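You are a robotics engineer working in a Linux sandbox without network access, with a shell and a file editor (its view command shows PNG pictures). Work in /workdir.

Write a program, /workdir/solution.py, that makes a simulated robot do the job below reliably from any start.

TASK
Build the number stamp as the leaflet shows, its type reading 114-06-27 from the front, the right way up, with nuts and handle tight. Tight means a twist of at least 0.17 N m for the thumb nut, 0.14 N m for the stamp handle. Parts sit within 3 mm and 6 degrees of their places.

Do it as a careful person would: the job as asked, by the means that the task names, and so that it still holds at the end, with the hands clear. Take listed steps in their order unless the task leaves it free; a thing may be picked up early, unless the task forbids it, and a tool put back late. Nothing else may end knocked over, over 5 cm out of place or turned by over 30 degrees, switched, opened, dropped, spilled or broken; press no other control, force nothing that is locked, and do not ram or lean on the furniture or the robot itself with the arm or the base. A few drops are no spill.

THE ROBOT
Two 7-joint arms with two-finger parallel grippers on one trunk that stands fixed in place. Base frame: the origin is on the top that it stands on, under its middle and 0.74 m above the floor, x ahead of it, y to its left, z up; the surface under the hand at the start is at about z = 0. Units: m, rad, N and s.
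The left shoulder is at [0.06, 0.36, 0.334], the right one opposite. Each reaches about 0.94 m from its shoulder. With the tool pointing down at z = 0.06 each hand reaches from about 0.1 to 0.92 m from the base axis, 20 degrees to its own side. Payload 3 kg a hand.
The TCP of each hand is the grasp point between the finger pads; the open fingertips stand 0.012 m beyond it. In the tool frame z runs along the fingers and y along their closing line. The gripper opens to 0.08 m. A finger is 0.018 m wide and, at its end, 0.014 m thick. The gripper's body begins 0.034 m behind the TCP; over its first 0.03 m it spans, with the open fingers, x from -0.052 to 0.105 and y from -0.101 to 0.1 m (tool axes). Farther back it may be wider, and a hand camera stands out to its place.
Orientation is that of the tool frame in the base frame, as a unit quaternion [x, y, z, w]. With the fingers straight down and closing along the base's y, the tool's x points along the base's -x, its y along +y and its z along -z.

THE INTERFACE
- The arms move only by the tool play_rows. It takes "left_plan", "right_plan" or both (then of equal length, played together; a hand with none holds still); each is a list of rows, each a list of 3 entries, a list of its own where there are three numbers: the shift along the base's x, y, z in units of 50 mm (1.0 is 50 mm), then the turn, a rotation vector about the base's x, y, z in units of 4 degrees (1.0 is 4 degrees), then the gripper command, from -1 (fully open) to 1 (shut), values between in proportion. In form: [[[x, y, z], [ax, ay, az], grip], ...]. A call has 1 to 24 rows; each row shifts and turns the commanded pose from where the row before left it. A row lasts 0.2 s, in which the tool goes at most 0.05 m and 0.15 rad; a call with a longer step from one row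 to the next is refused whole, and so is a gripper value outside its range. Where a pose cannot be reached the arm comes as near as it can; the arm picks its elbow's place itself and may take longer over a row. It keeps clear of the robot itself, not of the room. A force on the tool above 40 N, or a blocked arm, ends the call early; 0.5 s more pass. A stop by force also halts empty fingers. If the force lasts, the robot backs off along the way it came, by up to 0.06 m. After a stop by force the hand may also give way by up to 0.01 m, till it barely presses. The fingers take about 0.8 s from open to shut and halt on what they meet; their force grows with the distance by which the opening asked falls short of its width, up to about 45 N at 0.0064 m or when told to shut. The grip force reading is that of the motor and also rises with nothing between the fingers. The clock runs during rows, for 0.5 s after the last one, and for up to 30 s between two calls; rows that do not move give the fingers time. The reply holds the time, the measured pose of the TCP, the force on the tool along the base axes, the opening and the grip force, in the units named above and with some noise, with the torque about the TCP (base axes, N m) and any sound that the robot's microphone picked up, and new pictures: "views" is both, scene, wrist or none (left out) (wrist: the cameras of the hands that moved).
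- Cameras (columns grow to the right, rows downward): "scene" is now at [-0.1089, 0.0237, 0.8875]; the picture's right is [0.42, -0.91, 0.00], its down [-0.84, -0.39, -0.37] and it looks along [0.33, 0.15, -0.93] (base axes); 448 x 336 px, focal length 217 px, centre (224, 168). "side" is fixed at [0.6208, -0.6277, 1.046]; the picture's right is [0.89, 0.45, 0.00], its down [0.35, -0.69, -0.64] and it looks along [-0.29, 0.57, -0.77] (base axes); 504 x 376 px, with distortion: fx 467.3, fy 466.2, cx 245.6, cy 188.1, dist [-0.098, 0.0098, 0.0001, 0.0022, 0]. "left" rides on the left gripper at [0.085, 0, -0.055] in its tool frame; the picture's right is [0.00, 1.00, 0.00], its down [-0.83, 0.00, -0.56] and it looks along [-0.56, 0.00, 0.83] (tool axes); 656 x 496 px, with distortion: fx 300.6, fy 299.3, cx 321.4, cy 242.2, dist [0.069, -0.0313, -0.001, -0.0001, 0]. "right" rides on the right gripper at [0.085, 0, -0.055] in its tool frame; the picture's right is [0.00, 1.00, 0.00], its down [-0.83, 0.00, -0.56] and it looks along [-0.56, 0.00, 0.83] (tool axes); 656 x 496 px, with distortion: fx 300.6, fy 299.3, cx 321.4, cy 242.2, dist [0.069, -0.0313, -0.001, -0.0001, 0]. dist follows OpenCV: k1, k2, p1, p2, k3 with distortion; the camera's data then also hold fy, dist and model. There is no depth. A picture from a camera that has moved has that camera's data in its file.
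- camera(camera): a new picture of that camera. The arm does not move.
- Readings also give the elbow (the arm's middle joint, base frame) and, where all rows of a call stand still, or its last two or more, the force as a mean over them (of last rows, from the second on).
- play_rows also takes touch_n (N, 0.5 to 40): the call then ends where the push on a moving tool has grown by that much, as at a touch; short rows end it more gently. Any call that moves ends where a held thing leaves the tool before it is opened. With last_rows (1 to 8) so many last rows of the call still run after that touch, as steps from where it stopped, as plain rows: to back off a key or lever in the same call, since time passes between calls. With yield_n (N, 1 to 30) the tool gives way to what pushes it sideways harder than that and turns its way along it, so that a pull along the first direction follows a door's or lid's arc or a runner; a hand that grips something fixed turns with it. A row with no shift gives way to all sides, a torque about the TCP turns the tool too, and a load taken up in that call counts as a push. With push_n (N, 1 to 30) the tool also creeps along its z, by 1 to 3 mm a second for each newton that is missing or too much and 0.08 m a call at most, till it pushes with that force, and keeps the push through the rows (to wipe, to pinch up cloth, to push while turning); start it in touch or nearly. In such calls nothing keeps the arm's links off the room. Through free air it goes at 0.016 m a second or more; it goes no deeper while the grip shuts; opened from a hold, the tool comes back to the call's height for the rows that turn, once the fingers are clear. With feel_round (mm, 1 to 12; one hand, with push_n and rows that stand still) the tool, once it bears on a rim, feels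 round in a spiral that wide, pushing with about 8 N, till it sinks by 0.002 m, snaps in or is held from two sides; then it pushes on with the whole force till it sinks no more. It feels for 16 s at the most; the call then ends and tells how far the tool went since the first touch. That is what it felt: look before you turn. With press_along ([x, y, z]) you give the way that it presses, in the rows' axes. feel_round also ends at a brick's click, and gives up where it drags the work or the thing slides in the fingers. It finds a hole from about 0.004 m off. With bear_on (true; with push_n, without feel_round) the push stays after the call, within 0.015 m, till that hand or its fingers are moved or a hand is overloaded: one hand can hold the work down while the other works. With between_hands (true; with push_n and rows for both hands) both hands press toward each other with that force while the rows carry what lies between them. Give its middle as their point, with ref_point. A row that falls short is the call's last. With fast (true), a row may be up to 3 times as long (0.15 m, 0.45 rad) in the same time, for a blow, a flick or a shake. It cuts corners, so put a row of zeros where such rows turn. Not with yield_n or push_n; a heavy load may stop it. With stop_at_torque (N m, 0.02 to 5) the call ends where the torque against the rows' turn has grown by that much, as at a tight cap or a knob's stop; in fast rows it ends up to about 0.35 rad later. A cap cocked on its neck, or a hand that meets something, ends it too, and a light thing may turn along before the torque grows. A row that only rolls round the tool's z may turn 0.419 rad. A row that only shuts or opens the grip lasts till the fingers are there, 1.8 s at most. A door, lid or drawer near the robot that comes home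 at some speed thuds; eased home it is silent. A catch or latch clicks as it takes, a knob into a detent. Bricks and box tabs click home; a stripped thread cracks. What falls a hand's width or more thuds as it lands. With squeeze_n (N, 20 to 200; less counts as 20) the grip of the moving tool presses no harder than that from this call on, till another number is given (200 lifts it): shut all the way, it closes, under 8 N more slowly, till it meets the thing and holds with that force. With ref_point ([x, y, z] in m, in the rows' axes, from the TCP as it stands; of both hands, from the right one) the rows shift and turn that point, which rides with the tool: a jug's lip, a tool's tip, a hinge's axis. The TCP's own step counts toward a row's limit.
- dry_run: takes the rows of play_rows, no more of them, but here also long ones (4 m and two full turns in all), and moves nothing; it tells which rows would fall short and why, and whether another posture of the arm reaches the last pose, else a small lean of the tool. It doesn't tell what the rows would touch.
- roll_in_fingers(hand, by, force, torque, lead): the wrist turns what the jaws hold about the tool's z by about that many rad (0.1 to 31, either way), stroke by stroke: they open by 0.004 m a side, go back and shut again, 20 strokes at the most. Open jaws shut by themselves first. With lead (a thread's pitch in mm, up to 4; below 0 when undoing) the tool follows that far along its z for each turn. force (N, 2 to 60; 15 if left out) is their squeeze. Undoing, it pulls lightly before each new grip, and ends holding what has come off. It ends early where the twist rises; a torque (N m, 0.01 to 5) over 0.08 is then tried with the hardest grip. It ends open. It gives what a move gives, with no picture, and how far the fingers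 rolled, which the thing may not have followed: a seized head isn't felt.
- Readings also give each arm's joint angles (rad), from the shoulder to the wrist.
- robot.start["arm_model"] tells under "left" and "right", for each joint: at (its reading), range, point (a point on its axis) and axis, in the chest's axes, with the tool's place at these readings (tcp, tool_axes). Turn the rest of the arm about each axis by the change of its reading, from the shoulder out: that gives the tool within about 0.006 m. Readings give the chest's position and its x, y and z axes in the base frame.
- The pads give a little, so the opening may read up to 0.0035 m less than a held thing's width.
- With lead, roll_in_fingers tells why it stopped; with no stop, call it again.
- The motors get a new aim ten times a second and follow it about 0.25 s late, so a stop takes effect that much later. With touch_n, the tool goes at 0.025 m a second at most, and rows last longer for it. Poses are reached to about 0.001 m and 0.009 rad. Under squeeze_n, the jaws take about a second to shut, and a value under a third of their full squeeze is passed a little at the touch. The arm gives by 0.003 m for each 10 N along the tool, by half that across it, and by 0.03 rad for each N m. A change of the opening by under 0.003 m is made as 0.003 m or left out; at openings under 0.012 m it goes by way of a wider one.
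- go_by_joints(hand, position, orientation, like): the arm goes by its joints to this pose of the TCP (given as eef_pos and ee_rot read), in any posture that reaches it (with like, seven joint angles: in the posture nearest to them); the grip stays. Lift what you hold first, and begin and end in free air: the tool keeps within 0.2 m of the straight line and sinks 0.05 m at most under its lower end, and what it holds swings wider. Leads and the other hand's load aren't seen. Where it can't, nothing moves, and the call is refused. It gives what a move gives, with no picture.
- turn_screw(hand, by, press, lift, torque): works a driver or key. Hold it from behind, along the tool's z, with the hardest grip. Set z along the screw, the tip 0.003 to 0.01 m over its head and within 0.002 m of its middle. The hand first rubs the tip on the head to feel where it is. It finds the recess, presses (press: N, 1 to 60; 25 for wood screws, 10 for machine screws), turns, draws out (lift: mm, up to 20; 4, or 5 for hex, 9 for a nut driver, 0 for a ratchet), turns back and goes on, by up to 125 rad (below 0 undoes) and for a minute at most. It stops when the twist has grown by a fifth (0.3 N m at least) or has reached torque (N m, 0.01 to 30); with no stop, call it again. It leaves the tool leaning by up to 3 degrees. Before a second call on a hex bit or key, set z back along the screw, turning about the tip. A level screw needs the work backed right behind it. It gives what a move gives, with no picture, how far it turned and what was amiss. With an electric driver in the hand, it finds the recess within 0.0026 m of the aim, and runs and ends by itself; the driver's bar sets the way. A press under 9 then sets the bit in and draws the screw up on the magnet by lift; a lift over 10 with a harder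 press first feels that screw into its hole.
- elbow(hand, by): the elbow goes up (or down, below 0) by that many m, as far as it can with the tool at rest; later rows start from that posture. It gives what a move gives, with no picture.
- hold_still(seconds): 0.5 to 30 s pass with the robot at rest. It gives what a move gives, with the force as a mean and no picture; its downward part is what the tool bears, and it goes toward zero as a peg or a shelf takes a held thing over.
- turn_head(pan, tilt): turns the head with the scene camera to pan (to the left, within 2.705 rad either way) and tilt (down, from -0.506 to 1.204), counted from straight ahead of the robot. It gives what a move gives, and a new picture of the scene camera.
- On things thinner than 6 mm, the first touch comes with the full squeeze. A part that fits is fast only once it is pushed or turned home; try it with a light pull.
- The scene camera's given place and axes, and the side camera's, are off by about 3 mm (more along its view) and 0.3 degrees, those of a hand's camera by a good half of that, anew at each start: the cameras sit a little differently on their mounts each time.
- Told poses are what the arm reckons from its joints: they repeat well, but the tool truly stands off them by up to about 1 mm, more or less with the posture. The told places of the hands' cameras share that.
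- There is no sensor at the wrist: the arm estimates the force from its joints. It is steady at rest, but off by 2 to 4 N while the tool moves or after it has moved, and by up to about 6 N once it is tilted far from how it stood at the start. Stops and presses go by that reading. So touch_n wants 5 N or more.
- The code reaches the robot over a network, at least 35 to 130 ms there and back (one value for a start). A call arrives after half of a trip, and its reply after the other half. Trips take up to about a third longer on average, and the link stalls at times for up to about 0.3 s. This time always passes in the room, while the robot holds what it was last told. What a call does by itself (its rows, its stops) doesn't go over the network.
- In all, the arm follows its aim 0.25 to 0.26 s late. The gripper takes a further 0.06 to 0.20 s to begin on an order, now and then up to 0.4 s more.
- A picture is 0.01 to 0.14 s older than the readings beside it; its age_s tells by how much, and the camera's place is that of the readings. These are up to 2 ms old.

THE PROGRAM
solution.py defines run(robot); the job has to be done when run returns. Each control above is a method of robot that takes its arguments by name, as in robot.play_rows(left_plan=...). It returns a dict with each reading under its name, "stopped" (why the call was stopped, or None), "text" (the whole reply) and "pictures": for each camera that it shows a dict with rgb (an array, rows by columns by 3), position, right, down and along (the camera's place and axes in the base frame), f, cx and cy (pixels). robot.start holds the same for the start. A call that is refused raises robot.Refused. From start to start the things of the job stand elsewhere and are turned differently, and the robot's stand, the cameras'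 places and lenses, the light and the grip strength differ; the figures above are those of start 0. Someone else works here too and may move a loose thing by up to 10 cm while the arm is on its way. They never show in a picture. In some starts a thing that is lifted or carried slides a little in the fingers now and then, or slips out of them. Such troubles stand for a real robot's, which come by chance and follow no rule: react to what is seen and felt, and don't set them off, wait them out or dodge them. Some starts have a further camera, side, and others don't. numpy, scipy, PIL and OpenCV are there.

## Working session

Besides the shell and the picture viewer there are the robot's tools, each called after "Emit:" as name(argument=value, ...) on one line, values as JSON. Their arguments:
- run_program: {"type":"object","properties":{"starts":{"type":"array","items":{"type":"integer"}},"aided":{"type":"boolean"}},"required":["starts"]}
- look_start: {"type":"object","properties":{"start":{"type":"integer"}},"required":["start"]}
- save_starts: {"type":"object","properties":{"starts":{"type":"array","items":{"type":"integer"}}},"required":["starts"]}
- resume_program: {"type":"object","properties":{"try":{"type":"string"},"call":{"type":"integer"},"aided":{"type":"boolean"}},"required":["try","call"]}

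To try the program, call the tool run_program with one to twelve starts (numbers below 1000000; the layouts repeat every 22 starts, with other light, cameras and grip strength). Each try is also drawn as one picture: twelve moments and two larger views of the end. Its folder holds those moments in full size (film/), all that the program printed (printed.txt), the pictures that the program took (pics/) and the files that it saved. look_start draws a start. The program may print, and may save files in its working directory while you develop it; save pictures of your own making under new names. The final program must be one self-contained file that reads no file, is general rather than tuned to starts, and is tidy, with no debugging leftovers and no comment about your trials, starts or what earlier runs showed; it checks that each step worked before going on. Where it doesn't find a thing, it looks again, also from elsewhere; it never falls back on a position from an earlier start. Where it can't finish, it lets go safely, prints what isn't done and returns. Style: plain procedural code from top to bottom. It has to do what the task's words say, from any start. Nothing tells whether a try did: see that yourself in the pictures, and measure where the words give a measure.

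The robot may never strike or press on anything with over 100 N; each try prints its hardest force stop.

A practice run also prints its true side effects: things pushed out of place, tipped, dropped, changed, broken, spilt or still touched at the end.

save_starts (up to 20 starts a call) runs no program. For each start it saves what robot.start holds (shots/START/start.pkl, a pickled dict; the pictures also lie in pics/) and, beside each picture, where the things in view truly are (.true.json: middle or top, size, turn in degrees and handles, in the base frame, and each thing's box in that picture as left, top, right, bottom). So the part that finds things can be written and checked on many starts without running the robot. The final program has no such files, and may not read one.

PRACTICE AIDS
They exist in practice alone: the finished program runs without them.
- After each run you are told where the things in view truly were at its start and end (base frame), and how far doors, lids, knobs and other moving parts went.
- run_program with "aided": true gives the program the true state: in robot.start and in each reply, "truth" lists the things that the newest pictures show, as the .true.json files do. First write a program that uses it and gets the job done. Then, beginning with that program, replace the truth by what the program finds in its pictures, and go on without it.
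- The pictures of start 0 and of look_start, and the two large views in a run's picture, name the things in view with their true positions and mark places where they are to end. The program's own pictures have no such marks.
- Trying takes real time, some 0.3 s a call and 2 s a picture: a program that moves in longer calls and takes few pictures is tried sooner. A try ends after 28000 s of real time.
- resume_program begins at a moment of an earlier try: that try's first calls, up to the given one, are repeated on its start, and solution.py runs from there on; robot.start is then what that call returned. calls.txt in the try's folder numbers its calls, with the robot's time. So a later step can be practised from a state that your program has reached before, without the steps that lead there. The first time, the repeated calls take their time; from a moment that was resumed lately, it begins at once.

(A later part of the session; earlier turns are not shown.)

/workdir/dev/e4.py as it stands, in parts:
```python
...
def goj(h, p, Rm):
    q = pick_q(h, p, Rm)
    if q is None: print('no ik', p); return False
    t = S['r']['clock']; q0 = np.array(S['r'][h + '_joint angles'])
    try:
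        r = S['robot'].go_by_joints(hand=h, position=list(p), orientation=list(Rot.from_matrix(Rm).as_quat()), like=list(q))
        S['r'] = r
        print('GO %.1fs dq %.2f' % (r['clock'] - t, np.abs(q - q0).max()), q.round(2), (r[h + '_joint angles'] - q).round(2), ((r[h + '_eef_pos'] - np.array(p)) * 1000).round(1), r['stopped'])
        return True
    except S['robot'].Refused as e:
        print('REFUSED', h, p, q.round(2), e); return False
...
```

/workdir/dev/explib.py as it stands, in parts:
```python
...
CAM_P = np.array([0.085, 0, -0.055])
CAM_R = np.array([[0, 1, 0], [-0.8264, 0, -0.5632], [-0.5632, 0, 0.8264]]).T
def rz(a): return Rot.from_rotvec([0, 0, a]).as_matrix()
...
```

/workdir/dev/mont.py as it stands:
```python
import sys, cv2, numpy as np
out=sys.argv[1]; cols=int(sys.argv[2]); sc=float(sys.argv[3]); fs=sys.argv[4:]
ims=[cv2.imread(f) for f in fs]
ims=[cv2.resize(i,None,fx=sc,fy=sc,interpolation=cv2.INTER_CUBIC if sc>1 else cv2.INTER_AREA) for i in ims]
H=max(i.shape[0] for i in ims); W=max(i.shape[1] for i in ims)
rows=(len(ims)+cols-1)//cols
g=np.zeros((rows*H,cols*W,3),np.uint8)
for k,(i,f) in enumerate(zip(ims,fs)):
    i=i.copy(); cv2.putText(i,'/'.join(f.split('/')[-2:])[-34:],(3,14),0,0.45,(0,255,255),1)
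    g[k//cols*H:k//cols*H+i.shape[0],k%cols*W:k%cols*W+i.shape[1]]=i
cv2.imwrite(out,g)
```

View /tmp/a.png

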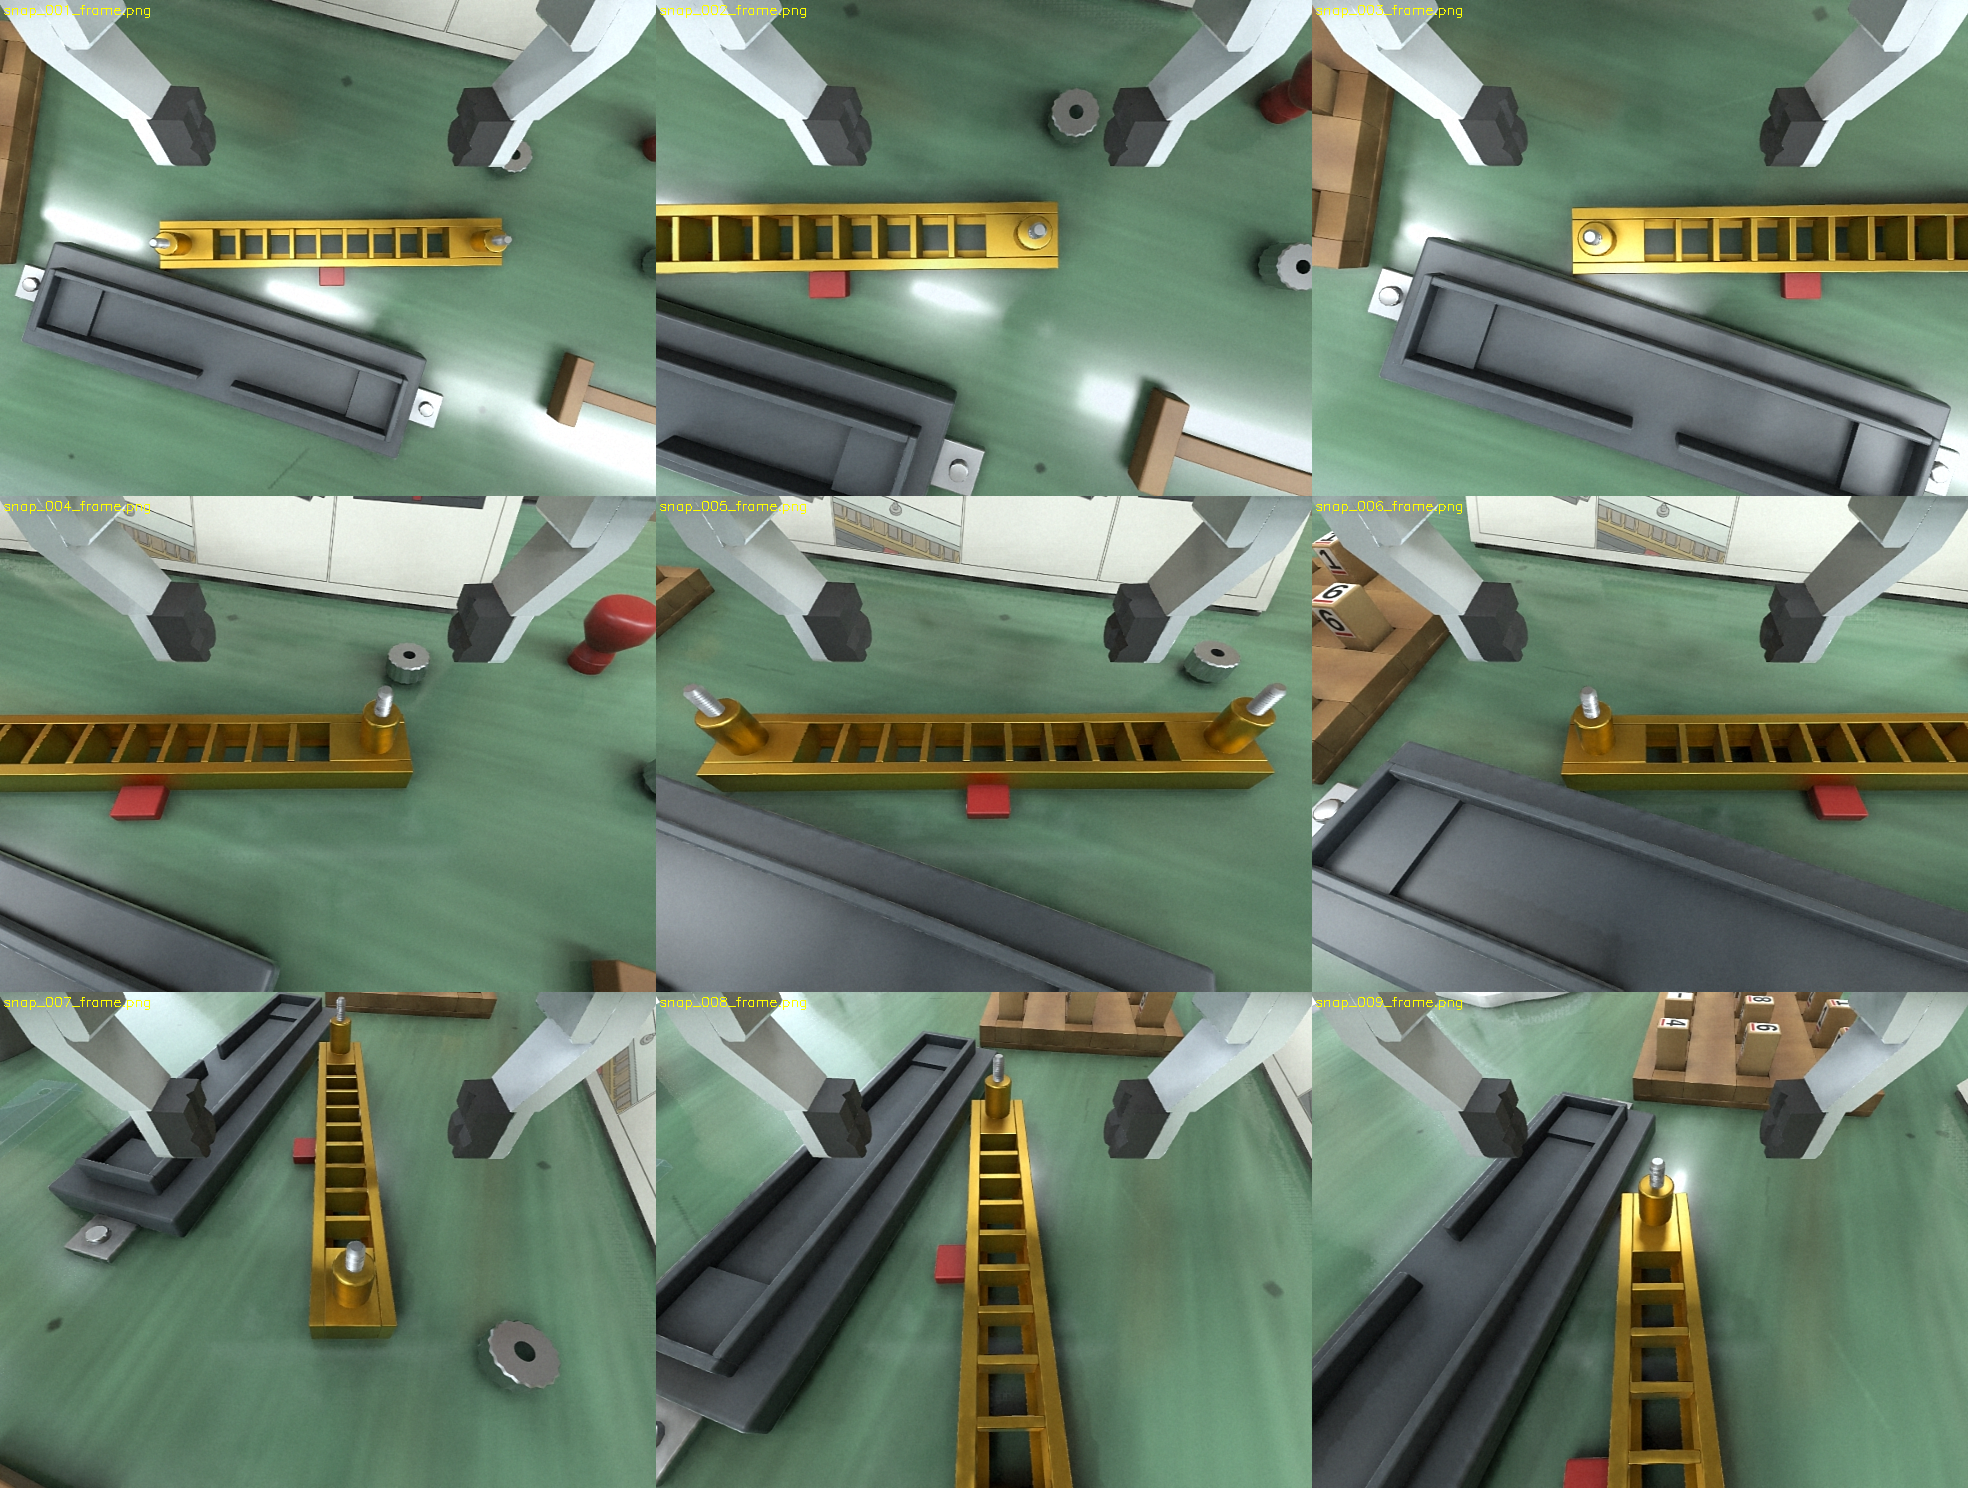

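View /tmp/b.png

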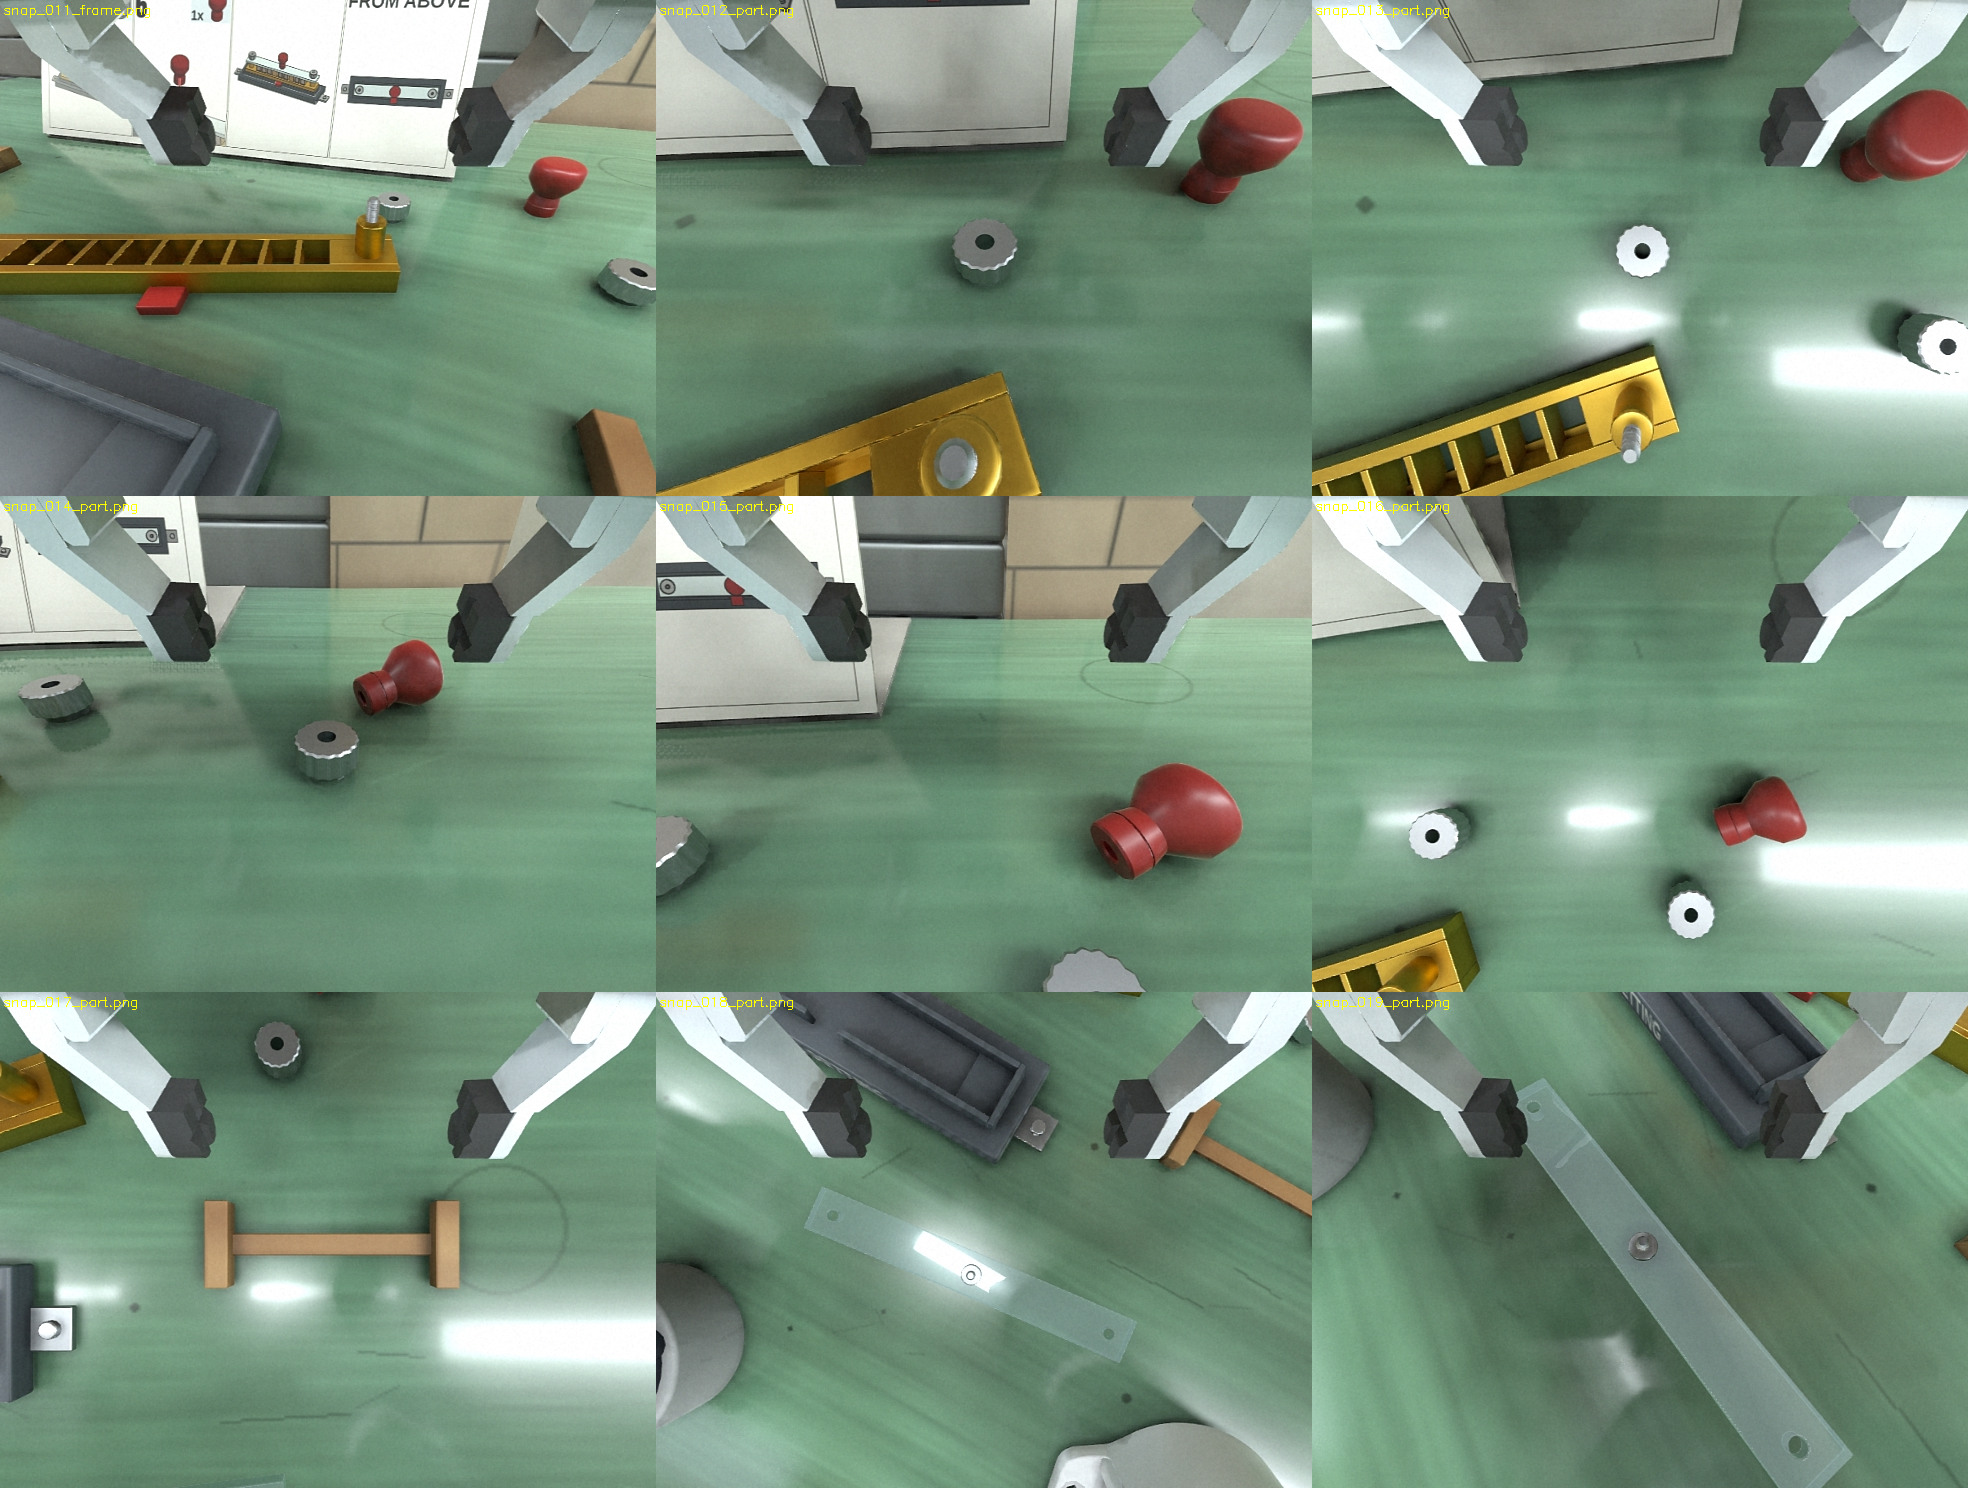

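```bash
cd /workdir/dev; cat > geo.py <<'EOF'
exec(open('/workdir/dev/explib.py').read())
import glob
from scipy.optimize import least_squares
from scipy.ndimage import map_coordinates
np.set_printoptions(precision=4,suppress=True,linewidth=180)
def load(run,n): 
    p=pickle.load(open(glob.glob(f'/workdir/runs/{run}*/snap_{n:03d}*.pkl')[0],'rb')); p['n']=n; return p
def cam(pic,corr=np.zeros(6)):
    R=np.array([pic['right'],pic['down'],pic['along']]).T
    U,_,V=np.linalg.svd(R); R=U@V
    return pic['position']+R@corr[:3], R@Rot.from_rotvec(corr[3:6]).as_matrix()
def proj(pic,P,corr=np.zeros(6)):
    c,R=cam(pic,corr); X=(P-c)@R; x=X[...,0]/X[...,2]; y=X[...,1]/X[...,2]
    k1,k2,p1,p2,k3=pic.get('dist',np.zeros(5)); r=x*x+y*y; g=1+k1*r+k2*r*r+k3*r**3
    return np.stack([pic['f']*(x*g+2*p1*x*y+p2*(r+2*x*x))+pic['cx'],pic.get('fy',pic['f'])*(y*g+p1*(r+2*y*y)+2*p2*x*y)+pic['cy']],-1)
def ortho(pic,T,z,xr,yr,res,corr=np.zeros(6)):
    xs=np.arange(*xr,res); ys=np.arange(yr[1],yr[0],-res)
    X,Y=np.meshgrid(xs,ys); P=np.stack([X,Y,0*X+z],-1)@T[1].T+T[0]
    uv=proj(pic,P,corr).astype(np.float32)
    return cv2.remap(pic['rgb'],uv[...,0],uv[...,1],cv2.INTER_CUBIC)
def ticks(im,xr,yr,res,step=0.01):
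    im=im.copy()
    for x in np.arange(np.ceil(xr[0]/step),xr[1]/step):
        u=int(round((x*step-xr[0])/res)); cv2.line(im,(u,0),(u,8),(255,0,0)); cv2.putText(im,'%d'%round(x*step*1000),(u-8,20),0,0.35,(255,255,255))
    for y in np.arange(np.ceil(yr[0]/step),yr[1]/step):
        v=int(round((yr[1]-y*step)/res)); cv2.line(im,(0,v),(8,v),(255,0,0)); cv2.putText(im,'%d'%round(y*step*1000),(10,v+3),0,0.35,(255,255,255))
    return im
def save(f,im): cv2.imwrite(f,im[...,::-1])
EOF
cat > t2.py <<'EOF'
exec(open('geo.py').read())
for run,ns in [('007',[1,5,9,20]),('004',[7,12,16])]:
  for n in ns:
    p=load(run,n); c,R=cam(p)
    print(run,n,p['f'],p['cx'],p['cy'],p['R'].T@(c-p['tcp']),Rot.from_matrix(CAM_R.T@p['R'].T@R).as_rotvec())
for s in range(6):
    St=pickle.load(open(f'../shots/{s}/start.pkl','rb'))
    for h in ['left','right']:
        p=St['pictures'][h]; c,R=cam(p); Rt=Rot.from_quat(St[h+'_ee_rot']).as_matrix()
        print(s,h,p['f'],p['fy'],p['cx'],p['cy'],p['dist'],Rt.T@(c-St[h+'_eef_pos']),Rot.from_matrix(CAM_R.T@Rt.T@R).as_rotvec())
ims=[]
for s in range(8):
    St=pickle.load(open(f'../shots/{s}/start.pkl','rb'))
    p=St['pictures']['right']; im=p['rgb']
    im=cv2.resize(np.hstack([im[315:425,130:225],im[315:425,430:525]]),None,fx=2.5,fy=2.5,interpolation=cv2.INTER_CUBIC); ims.append(im)
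save('/tmp/b.png',np.vstack([np.hstack(ims[:4]),np.hstack(ims[4:])]))
T=(np.array([0.328,-0.046,0]),rz(np.radians(-72)))
xr=(-0.125,0.125); yr=(-0.035,0.025); res=0.000135
save('/tmp/a.png',np.vstack([ticks(ortho(load('007',n),T,0.016,xr,yr,res),xr,yr,res) for n in (1,5,7)]))
EOF
python3 t2.py
```

```text
007 1 300.6 321.4 242.2 [ 0.0852  0.0014 -0.0564] [-0.0001  0.      0.0001]
007 5 300.6 321.4 242.2 [ 0.0843  0.0014 -0.0562] [0.0015 0.0025 0.0004]
007 9 300.6 321.4 242.2 [ 0.0838 -0.0008 -0.0559] [-0.0007  0.001   0.0008]
007 20 300.6 321.4 242.2 [ 0.0835 -0.0011 -0.0561] [-0.0005  0.0008 -0.0002]
004 7 300.6 321.4 242.2 [ 0.0849 -0.0014 -0.0559] [0.0037 0.0018 0.0011]
004 12 300.6 321.4 242.2 [ 0.0837 -0.0007 -0.0564] [0.0054 0.0001 0.0027]
004 16 300.6 321.4 242.2 [ 0.0844  0.0005 -0.0543] [ 0.0037 -0.0003  0.0012]
0 left 300.6 299.3 321.4 242.2 [ 0.069  -0.0313 -0.001  -0.0001  0.    ] [ 0.0847 -0.0006 -0.0536] [ 0.     -0.0004  0.0005]
0 right 300.6 299.3 321.4 242.2 [ 0.069  -0.0313 -0.001  -0.0001  0.    ] [ 0.0863 -0.0009 -0.056 ] [ 0.0011 -0.0004  0.0015]
1 left 300.6 299.3 321.4 242.2 [ 0.069  -0.0313 -0.001  -0.0001  0.    ] [ 0.0854  0.0006 -0.0536] [-0.0005 -0.0002  0.0008]
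1 right 300.6 299.3 321.4 242.2 [ 0.069  -0.0313 -0.001  -0.0001  0.    ] [ 0.0833  0.0001 -0.0562] [-0.0003  0.001   0.001 ]
2 left 300.6 299.3 321.4 242.2 [ 0.069  -0.0313 -0.001  -0.0001  0.    ] [ 0.0858  0.0001 -0.0538] [0.002  0.0018 0.0001]
2 right 300.6 299.3 321.4 242.2 [ 0.069  -0.0313 -0.001  -0.0001  0.    ] [ 0.0848  0.0012 -0.0558] [0.0026 0.0004 0.0005]
3 left 300.6 299.3 321.4 242.2 [ 0.069  -0.0313 -0.001  -0.0001  0.    ] [ 0.085   0.0004 -0.0539] [ 0.0016 -0.001   0.0001]
3 right 300.6 299.3 321.4 242.2 [ 0.069  -0.0313 -0.001  -0.0001  0.    ] [ 0.0836  0.     -0.0558] [ 0.0017 -0.0019  0.    ]
4 left 300.6 299.3 321.4 242.2 [ 0.069  -0.0313 -0.001  -0.0001  0.    ] [ 0.0848 -0.001  -0.0533] [ 0.0014  0.0002 -0.0007]
4 right 300.6 299.3 321.4 242.2 [ 0.069  -0.0313 -0.001  -0.0001  0.    ] [ 0.087  -0.0003 -0.0561] [ 0.0012 -0.0003 -0.0008]
5 left 300.6 299.3 321.4 242.2 [ 0.069  -0.0313 -0.001  -0.0001  0.    ] [ 0.0849  0.0005 -0.0533] [ 0.002   0.0009 -0.0006]
5 right 300.6 299.3 321.4 242.2 [ 0.069  -0.0313 -0.001  -0.0001  0.    ] [ 0.0835 -0.0003 -0.0559] [ 0.0012  0.0005 -0.0003]
```

View /tmp/a.png

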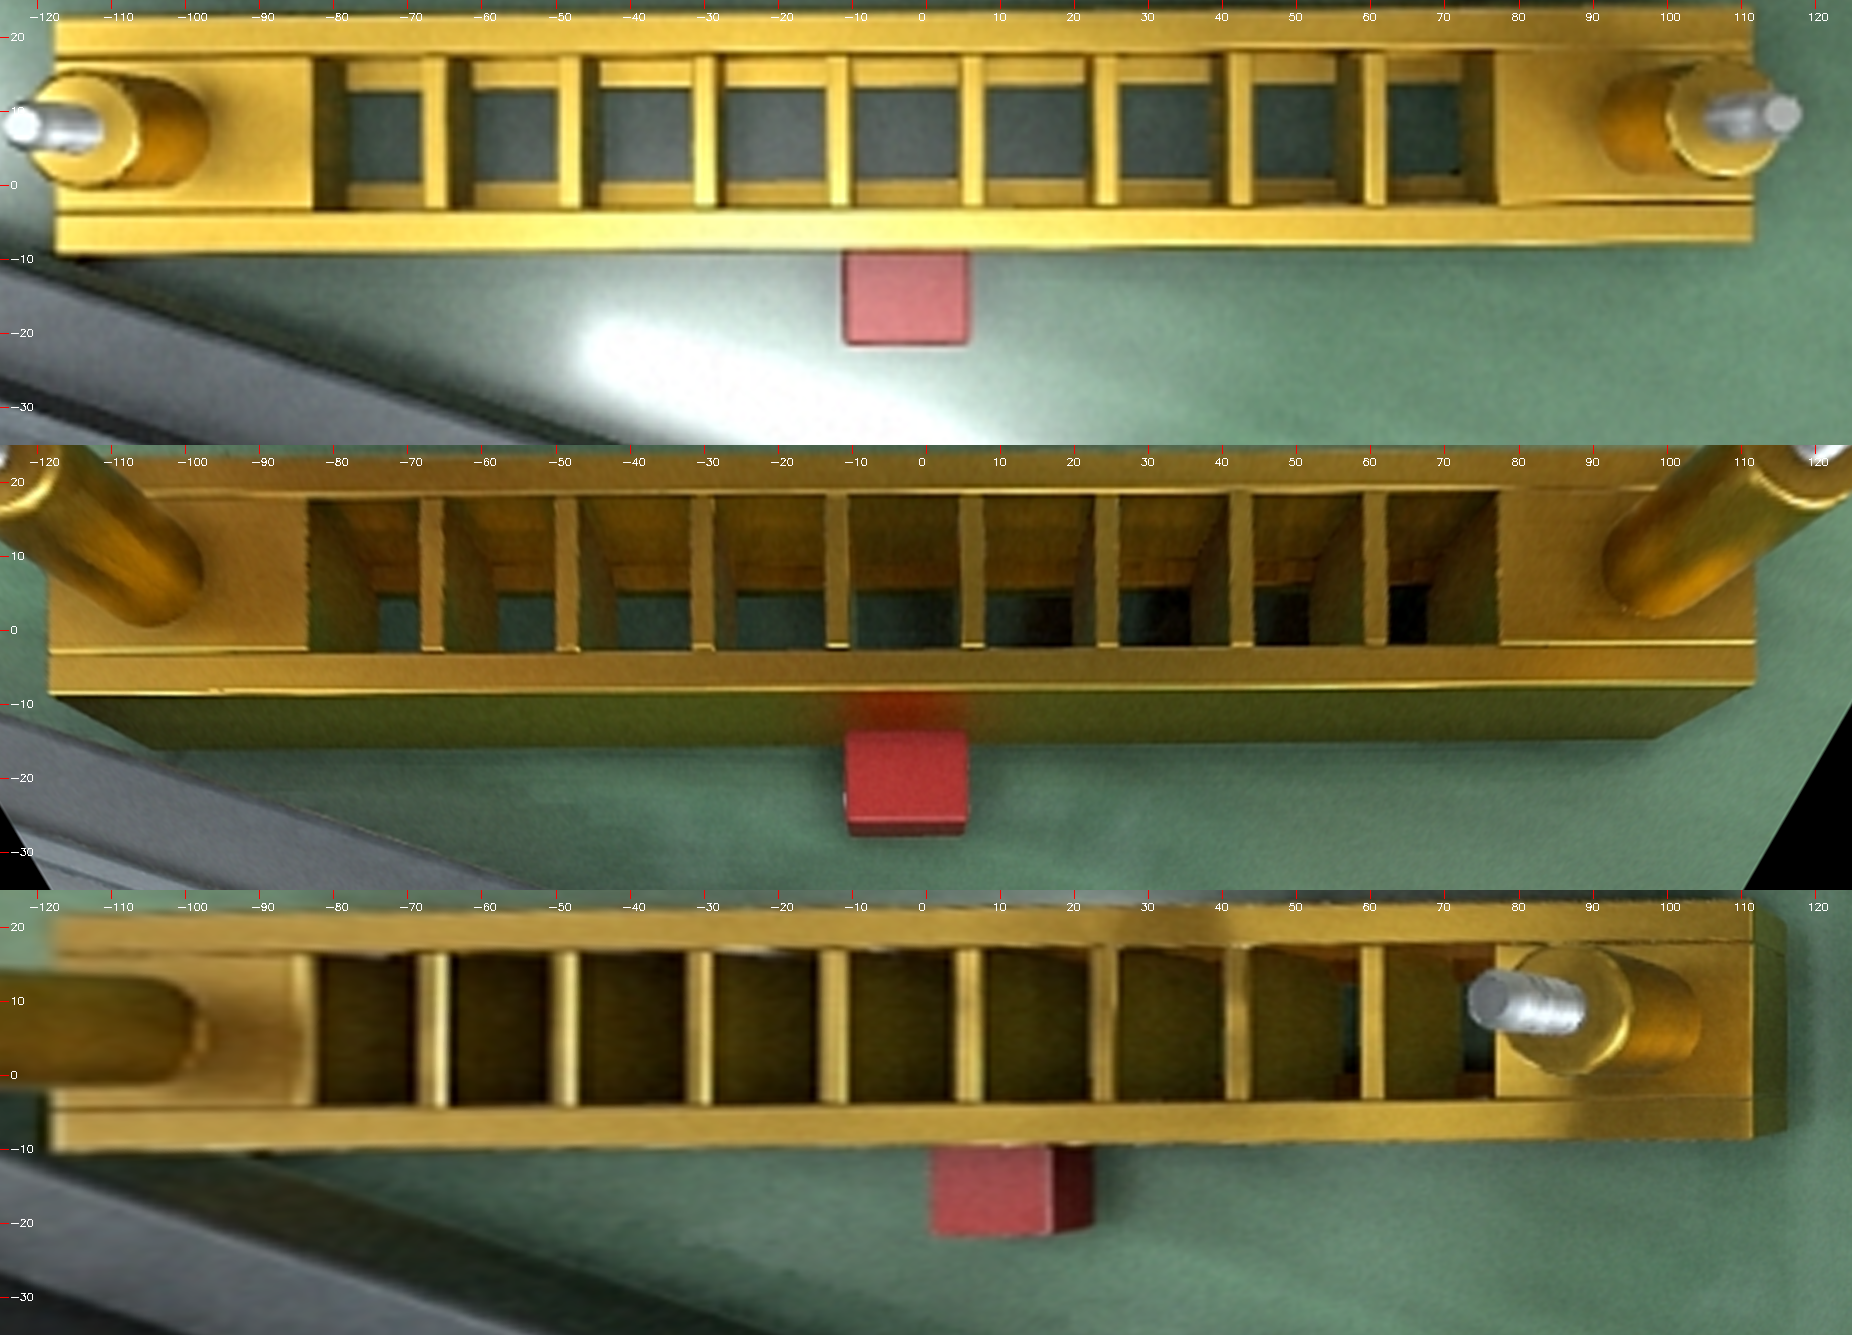

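View /tmp/b.png

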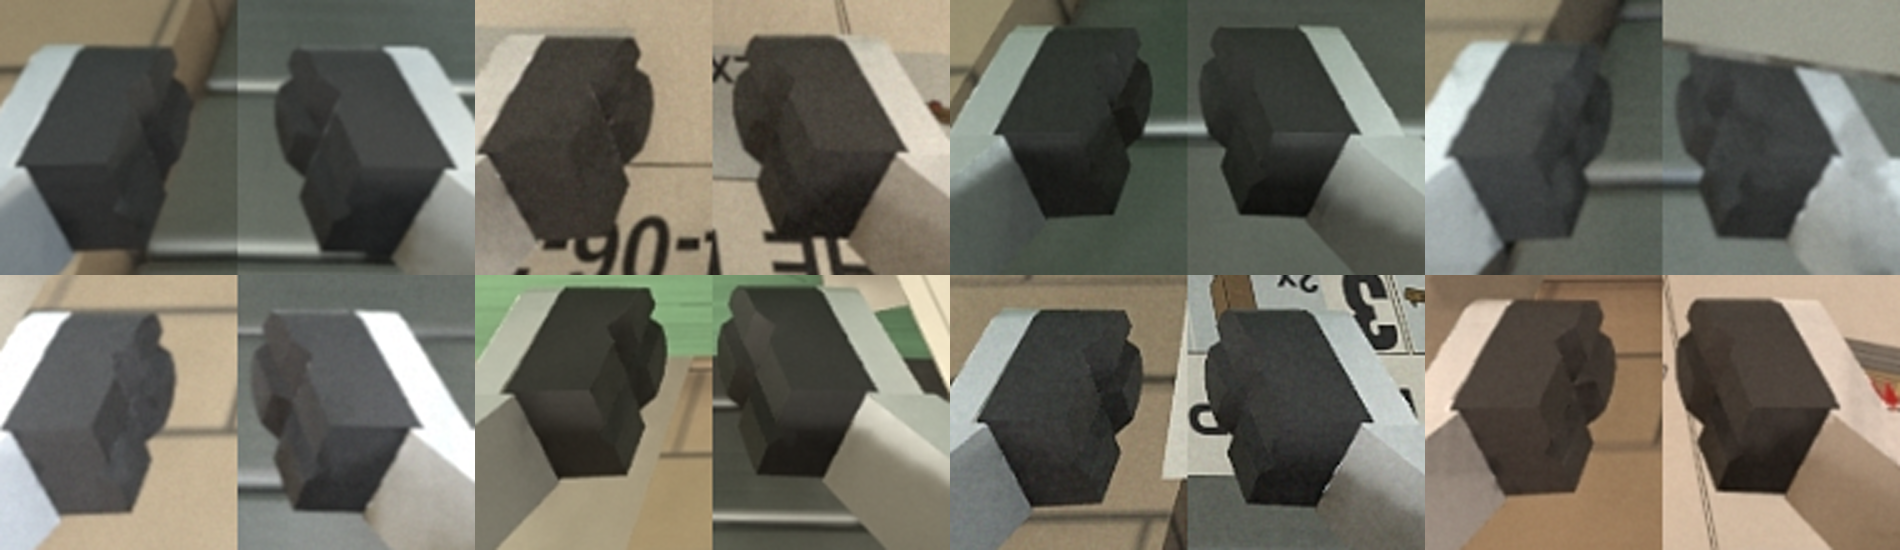

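```bash
cd /workdir/dev; cat > vis0.py <<'EOF'
# offline edge fitting with free dimensions
exec(open('/workdir/dev/geo.py').read())
def mkview(pic, mount=np.zeros(6), k=0.0, d=np.zeros(6)):
    c,R=cam(pic); Rt=R@CAM_R.T
    base=pic['tcp']+Rt@CAM_P
    c=base+k*(c-base)+Rt@mount[:3]+d[:3]
    R=Rot.from_rotvec(d[3:]).as_matrix()@Rt@Rot.from_rotvec(mount[3:]).as_matrix()@CAM_R
    return c,R
def prj(pic,v,P):
    c,R=v; X=(P-c)@R; x=X[...,0]/X[...,2]; y=X[...,1]/X[...,2]
    k1,k2,p1,p2,k3=pic['dist']; r=x*x+y*y; g=1+k1*r+k2*r*r
    return np.stack([pic['f']*(x*g+2*p1*x*y+p2*(r+2*x*x))+pic['cx'],pic['fy']*(y*g+p1*(r+2*y*y)+2*p2*x*y)+pic['cy']],-1), (X[...,2]>0.02)&(r<2.2)
def seg(a,b,n):
    a=np.array(a,float); b=np.array(b,float); t=(np.arange(n)+1)/(n+1)
    return np.hstack([a+t[:,None]*(b-a),np.tile((b-a)/np.linalg.norm(b-a),(n,1))])
def rect(x0,x1,y0,y1,z,nx,ny):
    return np.vstack([seg((x0,y0,z),(x1,y0,z),nx),seg((x0,y1,z),(x1,y1,z),nx),seg((x0,y0,z),(x0,y1,z),ny),seg((x1,y0,z),(x1,y1,z),ny)])
def circ(x,y,z,r,n):
    a=np.arange(n)*2*np.pi/n
    return np.stack([x+r*np.cos(a),y+r*np.sin(a),z+0*a,-np.sin(a),np.cos(a),0*a],1)
def sil(x,y,r,z0,z1,eye,n,r1=None):
    d=np.array([eye[0]-x,eye[1]-y]); L=np.linalg.norm(d); a=np.arctan2(d[1],d[0]); b=np.arccos(min(r/L,1))
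    r1=r if r1 is None else r1
    return np.vstack([seg((x+r*np.cos(a+s*b),y+r*np.sin(a+s*b),z0),(x+r1*np.cos(a+s*b),y+r1*np.sin(a+s*b),z1),n) for s in (1,-1)])
def hidden(P,eye,boxes,cyls):
    h=np.zeros(len(P),bool); D=eye-P; e=0.15
    for b in boxes:
        lo=np.array(b[0::2])+e; hi=np.array(b[1::2])-e
        t0=(lo-P)/(D+1e-12); t1=(hi-P)/(D+1e-12)
        h|=np.maximum(np.minimum(t0,t1).max(1),0)<np.minimum(np.maximum(t0,t1).min(1),1)
    for x,y,r,z0,z1 in cyls:
        o=P[:,:2]-[x,y]; a=(D[:,:2]**2).sum(1); b=(o*D[:,:2]).sum(1); c=(o*o).sum(1)-(r-e)**2
        s=np.sqrt(np.maximum(b*b-a*c,0)); ta=(z0+e-P[:,2])/D[:,2]; tb=(z1-e-P[:,2])/D[:,2]
        h|=np.maximum(np.maximum((-b-s)/a,np.minimum(ta,tb)),0)<np.minimum((-b+s)/a,np.maximum(ta,tb))
    return h
def fingermask(uv):
    return (uv[:,1]>320)&(np.abs(uv[:,0]-323)>100)&(np.abs(uv[:,0]-323)<170+(uv[:,1]-320)*1.2)
def fit(pics,model,dims,poses,which,mount,k,free,iters=(6,4,3,2,2),perview=False,out=None,verbose=True):
    """poses: list of [x,y,z,yaw] in m; model(dims, eye)-> samples(mm), boxes, cyls"""
    names=[n for n in dims if n in free]
    def unpack(x):
        D=dict(dims); D.update({n:x[i] for i,n in enumerate(names)}); i=len(names)
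        po=x[i:i+4]; i+=4
        m=x[i:i+6] if 'mount' in free else mount; i+=6
        kk=x[i] if 'k' in free else k; i+=1
        return D,po,m,kk,x[i:].reshape(-1,3)
    x=np.concatenate([[dims[n] for n in names],poses,mount,[k],np.zeros(3*len(pics))]); x0=x.copy()
    def pts(x,j):
        D,po,m,kk,dv=unpack(x); v=mkview(pics[j],m,kk,np.r_[dv[j]*perview,0,0,0]); R=rz(po[3])
        eye=R.T@(v[0]-po[:3])*1000; E,bx,cy=model(D,eye)
        uv,ok=prj(pics[j],v,E[:,:3]@R.T/1000+po[:3]); return uv,ok,E,bx,cy,eye,v,R,po
    for rng in iters:
        obs=[]
        for j,pic in enumerate(pics):
            uv,ok,E,bx,cy,eye,v,R,po=pts(x,j)
            t=prj(pic,v,(E[:,:3]+0.1*E[:,3:])@R.T/1000+po[:3])[0]-uv; t/=np.linalg.norm(t,axis=1)[:,None]; n=np.stack([-t[:,1],t[:,0]],1)
            ok&=~hidden(E[:,:3],eye,bx,cy)&(uv[:,0]>8)&(uv[:,0]<648)&(uv[:,1]>8)&(uv[:,1]<488)&~fingermask(uv)
            s=np.arange(-rng-1,rng+1.01,0.25); im=cv2.GaussianBlur(pic['rgb'].astype(np.float32),(0,0),0.6)
            G=uv[:,None,None]+s[None,:,None,None]*n[:,None,None]+np.array([-1.5,0,1.5])[None,None,:,None]*t[:,None,None]
            G=np.nan_to_num(G).reshape(len(uv),-1,2).astype(np.float32)
            I=cv2.remap(im,G[...,0],G[...,1],cv2.INTER_CUBIC).reshape(len(uv),len(s),3,3).mean(2)
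            g=np.linalg.norm(I[:,4:]-I[:,:-4],axis=2); ss=s[2:-2]
            pk=(g[:,1:-1]>=g[:,:-2])&(g[:,1:-1]>g[:,2:]); sc=np.where(pk,g[:,1:-1],0)*np.exp(-0.5*(ss[1:-1]/rng)**2)
            i=sc.argmax(1)+1; ar=np.arange(len(uv)); a,b,c=g[ar,i-1],g[ar,i],g[ar,i+1]
            off=ss[i]+0.25*0.5*(a-c)/(a-2*b+c-1e-9); ok&=sc.max(1)>4
            obs.append((ok,(uv+off[:,None]*n)[ok],n[ok],np.minimum(b[ok]/15,1)))
        def res(x):
            r=[((pts(x,j)[0][o[0]]-o[1])*o[2]).sum(1)*o[3] for j,o in enumerate(obs)]
            i=len(names)+4
            return np.concatenate(r+[(x[:len(names)]-x0[:len(names)])*0.1,x[i:i+3]/0.01,x[i+3:i+6]/0.005,[(x[i+6]-x0[i+6])*0.01],x[i+7:]/0.001])
        sc=np.r_[np.ones(len(names)),[1e-3]*3,1e-2,[1e-3]*3,[1e-2]*3,1,[1e-3]*(3*len(pics))]
        sol=least_squares(res,x,loss='soft_l1' if rng>2 else 'cauchy',f_scale=0.5,x_scale=sc,max_nfev=8); x=sol.x
    D,po,m,kk,dv=unpack(x); r=res(x)
    if verbose:
        print('med res %.3f'%np.median(np.abs(r)),'cost %.1f'%sol.cost,len(r),{n:round(D[n],2) for n in names}); print(' pose',po*[1000,1000,1000,57.296],'mount',m*1000,'k',kk)
        if perview: print((dv*1000).round(2).T)
    if out:
        ims=[]
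        for j,pic in enumerate(pics):
            uv,ok,E,bx,cy,eye,*_=pts(x,j); ok&=~hidden(E[:,:3],eye,bx,cy)
            im=cv2.resize(pic['rgb'],None,fx=3,fy=3,interpolation=cv2.INTER_CUBIC)
            for u in uv[ok]: cv2.circle(im,(int(u[0]*3+1.5),int(u[1]*3+1.5)),1,(0,0,255),-1)
            cv2.imwrite(f'/tmp/{out}{pic["n"]}.png',im[::-1,::-1,::-1])
    return D,po,m,kk
def frame_model(D,eye):
    L,W,H,sw,sd,p,px,pr,ph,sr,sh,tw,tl,th=[D[k] for k in 'L W H sw sd p px pr ph sr sh tw tl th'.split()]
    E=[rect(-L/2,L/2,-W/2,W/2,H,40,6),rect(-L/2,L/2,-W/2,W/2,0,30,6)]
    E+=[rect(i*p-sw/2,i*p+sw/2,-sd/2,sd/2,H,3,5) for i in range(-4,5)]
    E+=[seg((-tw/2,-tl,th),(tw/2,-tl,th),5),seg((-tw/2,-tl,th),(-tw/2,-W/2,th),4),seg((tw/2,-tl,th),(tw/2,-W/2,th),4)]
    cy=[]
    for s in (-1,1):
        E+=[circ(s*px,0,ph,pr,20),circ(s*px,0,H,pr,16),sil(s*px,0,pr,H,ph,eye,5),sil(s*px,0,sr,ph,sh,eye,5),circ(s*px,0,sh,D['sr2'],12)]
        cy+=[(s*px,0,pr,H,ph),(s*px,0,sr,ph,sh)]
    return np.vstack(E),[(-L/2,L/2,-W/2,W/2,0,H),(-tw/2,tw/2,-tl,0,0,th)],cy
FD=dict(L=228,W=32,H=16,sw=15,sd=21,p=18,px=102,pr=7,ph=33,sr=3,sh=46,tw=16,tl=30,th=6,sr2=2.5)
EOF
cat > t3.py <<'EOF'
exec(open('vis0.py').read())
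pics=[load('007',n) for n in range(1,12)]
a=np.radians(-71.7); po=np.r_[np.array([0.328,-0.046,0])+rz(a)@[-0.003,0.0075,0],a]
D,po,m,k=fit(pics,frame_model,FD,po,0,np.zeros(6),1.0,['mount'],iters=(6,4,3))
fr=[n for n in FD if n!='L']
D,po,m,k=fit(pics,frame_model,FD,po,0,m,1.0,fr+['mount','k'],iters=(4,3,2,2),out='f')
D,po,m,k=fit(pics,frame_model,D,po,0,m,0.0,fr+['mount'],iters=(3,2),perview=True,out='f')
for p in pics:
    c,R=cam(p); print(((c-p['tcp']-R@CAM_R.T@CAM_P)*1000).round(2),end=' ')
EOF
time python3 t3.py
```

```text
med res 0.478 cost 654.0 3112 {}
 pose [334.3852 -41.7691   0.353  -71.4717] mount [ 0.0384 -0.4231  0.7797  4.0896 -1.4695 -0.3322] k 1.0
med res 0.285 cost 183.8 3173 {'W': np.float64(31.71), 'H': np.float64(14.6), 'sw': np.float64(14.99), 'sd': np.float64(21.07), 'p': np.float64(17.99), 'px': np.float64(99.98), 'pr': np.float64(7.26), 'ph': np.float64(33.32), 'sr': np.float64(2.95), 'sh': np.float64(45.91), 'tw': np.float64(17.75), 'tl': np.float64(29.75), 'th': np.float64(5.51), 'sr2': np.float64(1.92)}
 pose [333.9822 -43.0727   0.5282 -71.4681] mount [ 0.3423 -0.542   1.582   3.2682 -3.8214 -0.785 ] k 0.2904488606922715
med res 0.213 cost 143.1 3174 {'W': np.float64(31.78), 'H': np.float64(14.54), 'sw': np.float64(15.0), 'sd': np.float64(21.05), 'p': np.float64(18.02), 'px': np.float64(100.15), 'pr': np.float64(7.26), 'ph': np.float64(33.32), 'sr': np.float64(2.95), 'sh': np.float64(45.84), 'tw': np.float64(17.69), 'tl': np.float64(29.74), 'th': np.float64(5.39), 'sr2': np.float64(1.93)}
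 pose [333.9054 -43.5552   0.1465 -71.4625] mount [ 0.5223 -0.6155  1.6449  3.0944 -4.7301 -1.015 ] k 0.0
[[-0.1  -0.16  0.2   0.03 -0.22 -0.01 -0.01  0.26 -0.18  0.07  0.14]
 [ 0.   -0.08  0.09 -0.12  0.03  0.26  0.1  -0.03 -0.06  0.08 -0.32]
 [-0.1   0.03 -0.2   0.21 -0.03  0.01 -0.09 -0.02  0.07  0.03  0.09]]
[0.14 1.51 1.27] [-0.01  1.78  1.26] [0.05 2.12 1.12] [0.07 1.71 1.01] [0.07 1.77 1.08] [0.36 1.54 1.1 ] [0.56 1.68 1.39] [0.96 1.46 1.41] [0.31 1.38 0.92] [0.36 1.91 0.96] [0.47 1.74 1.22] 
real	0m39.438s
user	0m44.558s
sys	0m0.169s
```

```bash
cd /workdir/dev; python3 - <<'EOF'
import cv2, numpy as np
a=cv2.imread('/tmp/f11.png')[540:1000,300:1300]; b=cv2.imread('/tmp/f4.png')[520:1000,300:1300]
c=cv2.imread('/tmp/f7.png')[400:1100,800:1300]; d=cv2.imread('/tmp/f9.png')[450:1150,800:1300]
L=np.vstack([a,b]); Rr=np.hstack([c,d]); g=np.zeros((940,2000,3),np.uint8); g[:,:1000]=L; g[:700,1000:]=Rr
cv2.imwrite('/tmp/a.png',g)
EOF
cd ../runs/007*; python3 ../../dev/mont.py /tmp/b.png 3 1 snap_020*.png snap_02[2-7]*.png snap_03[01]*.png
```

```text
(no output)
```

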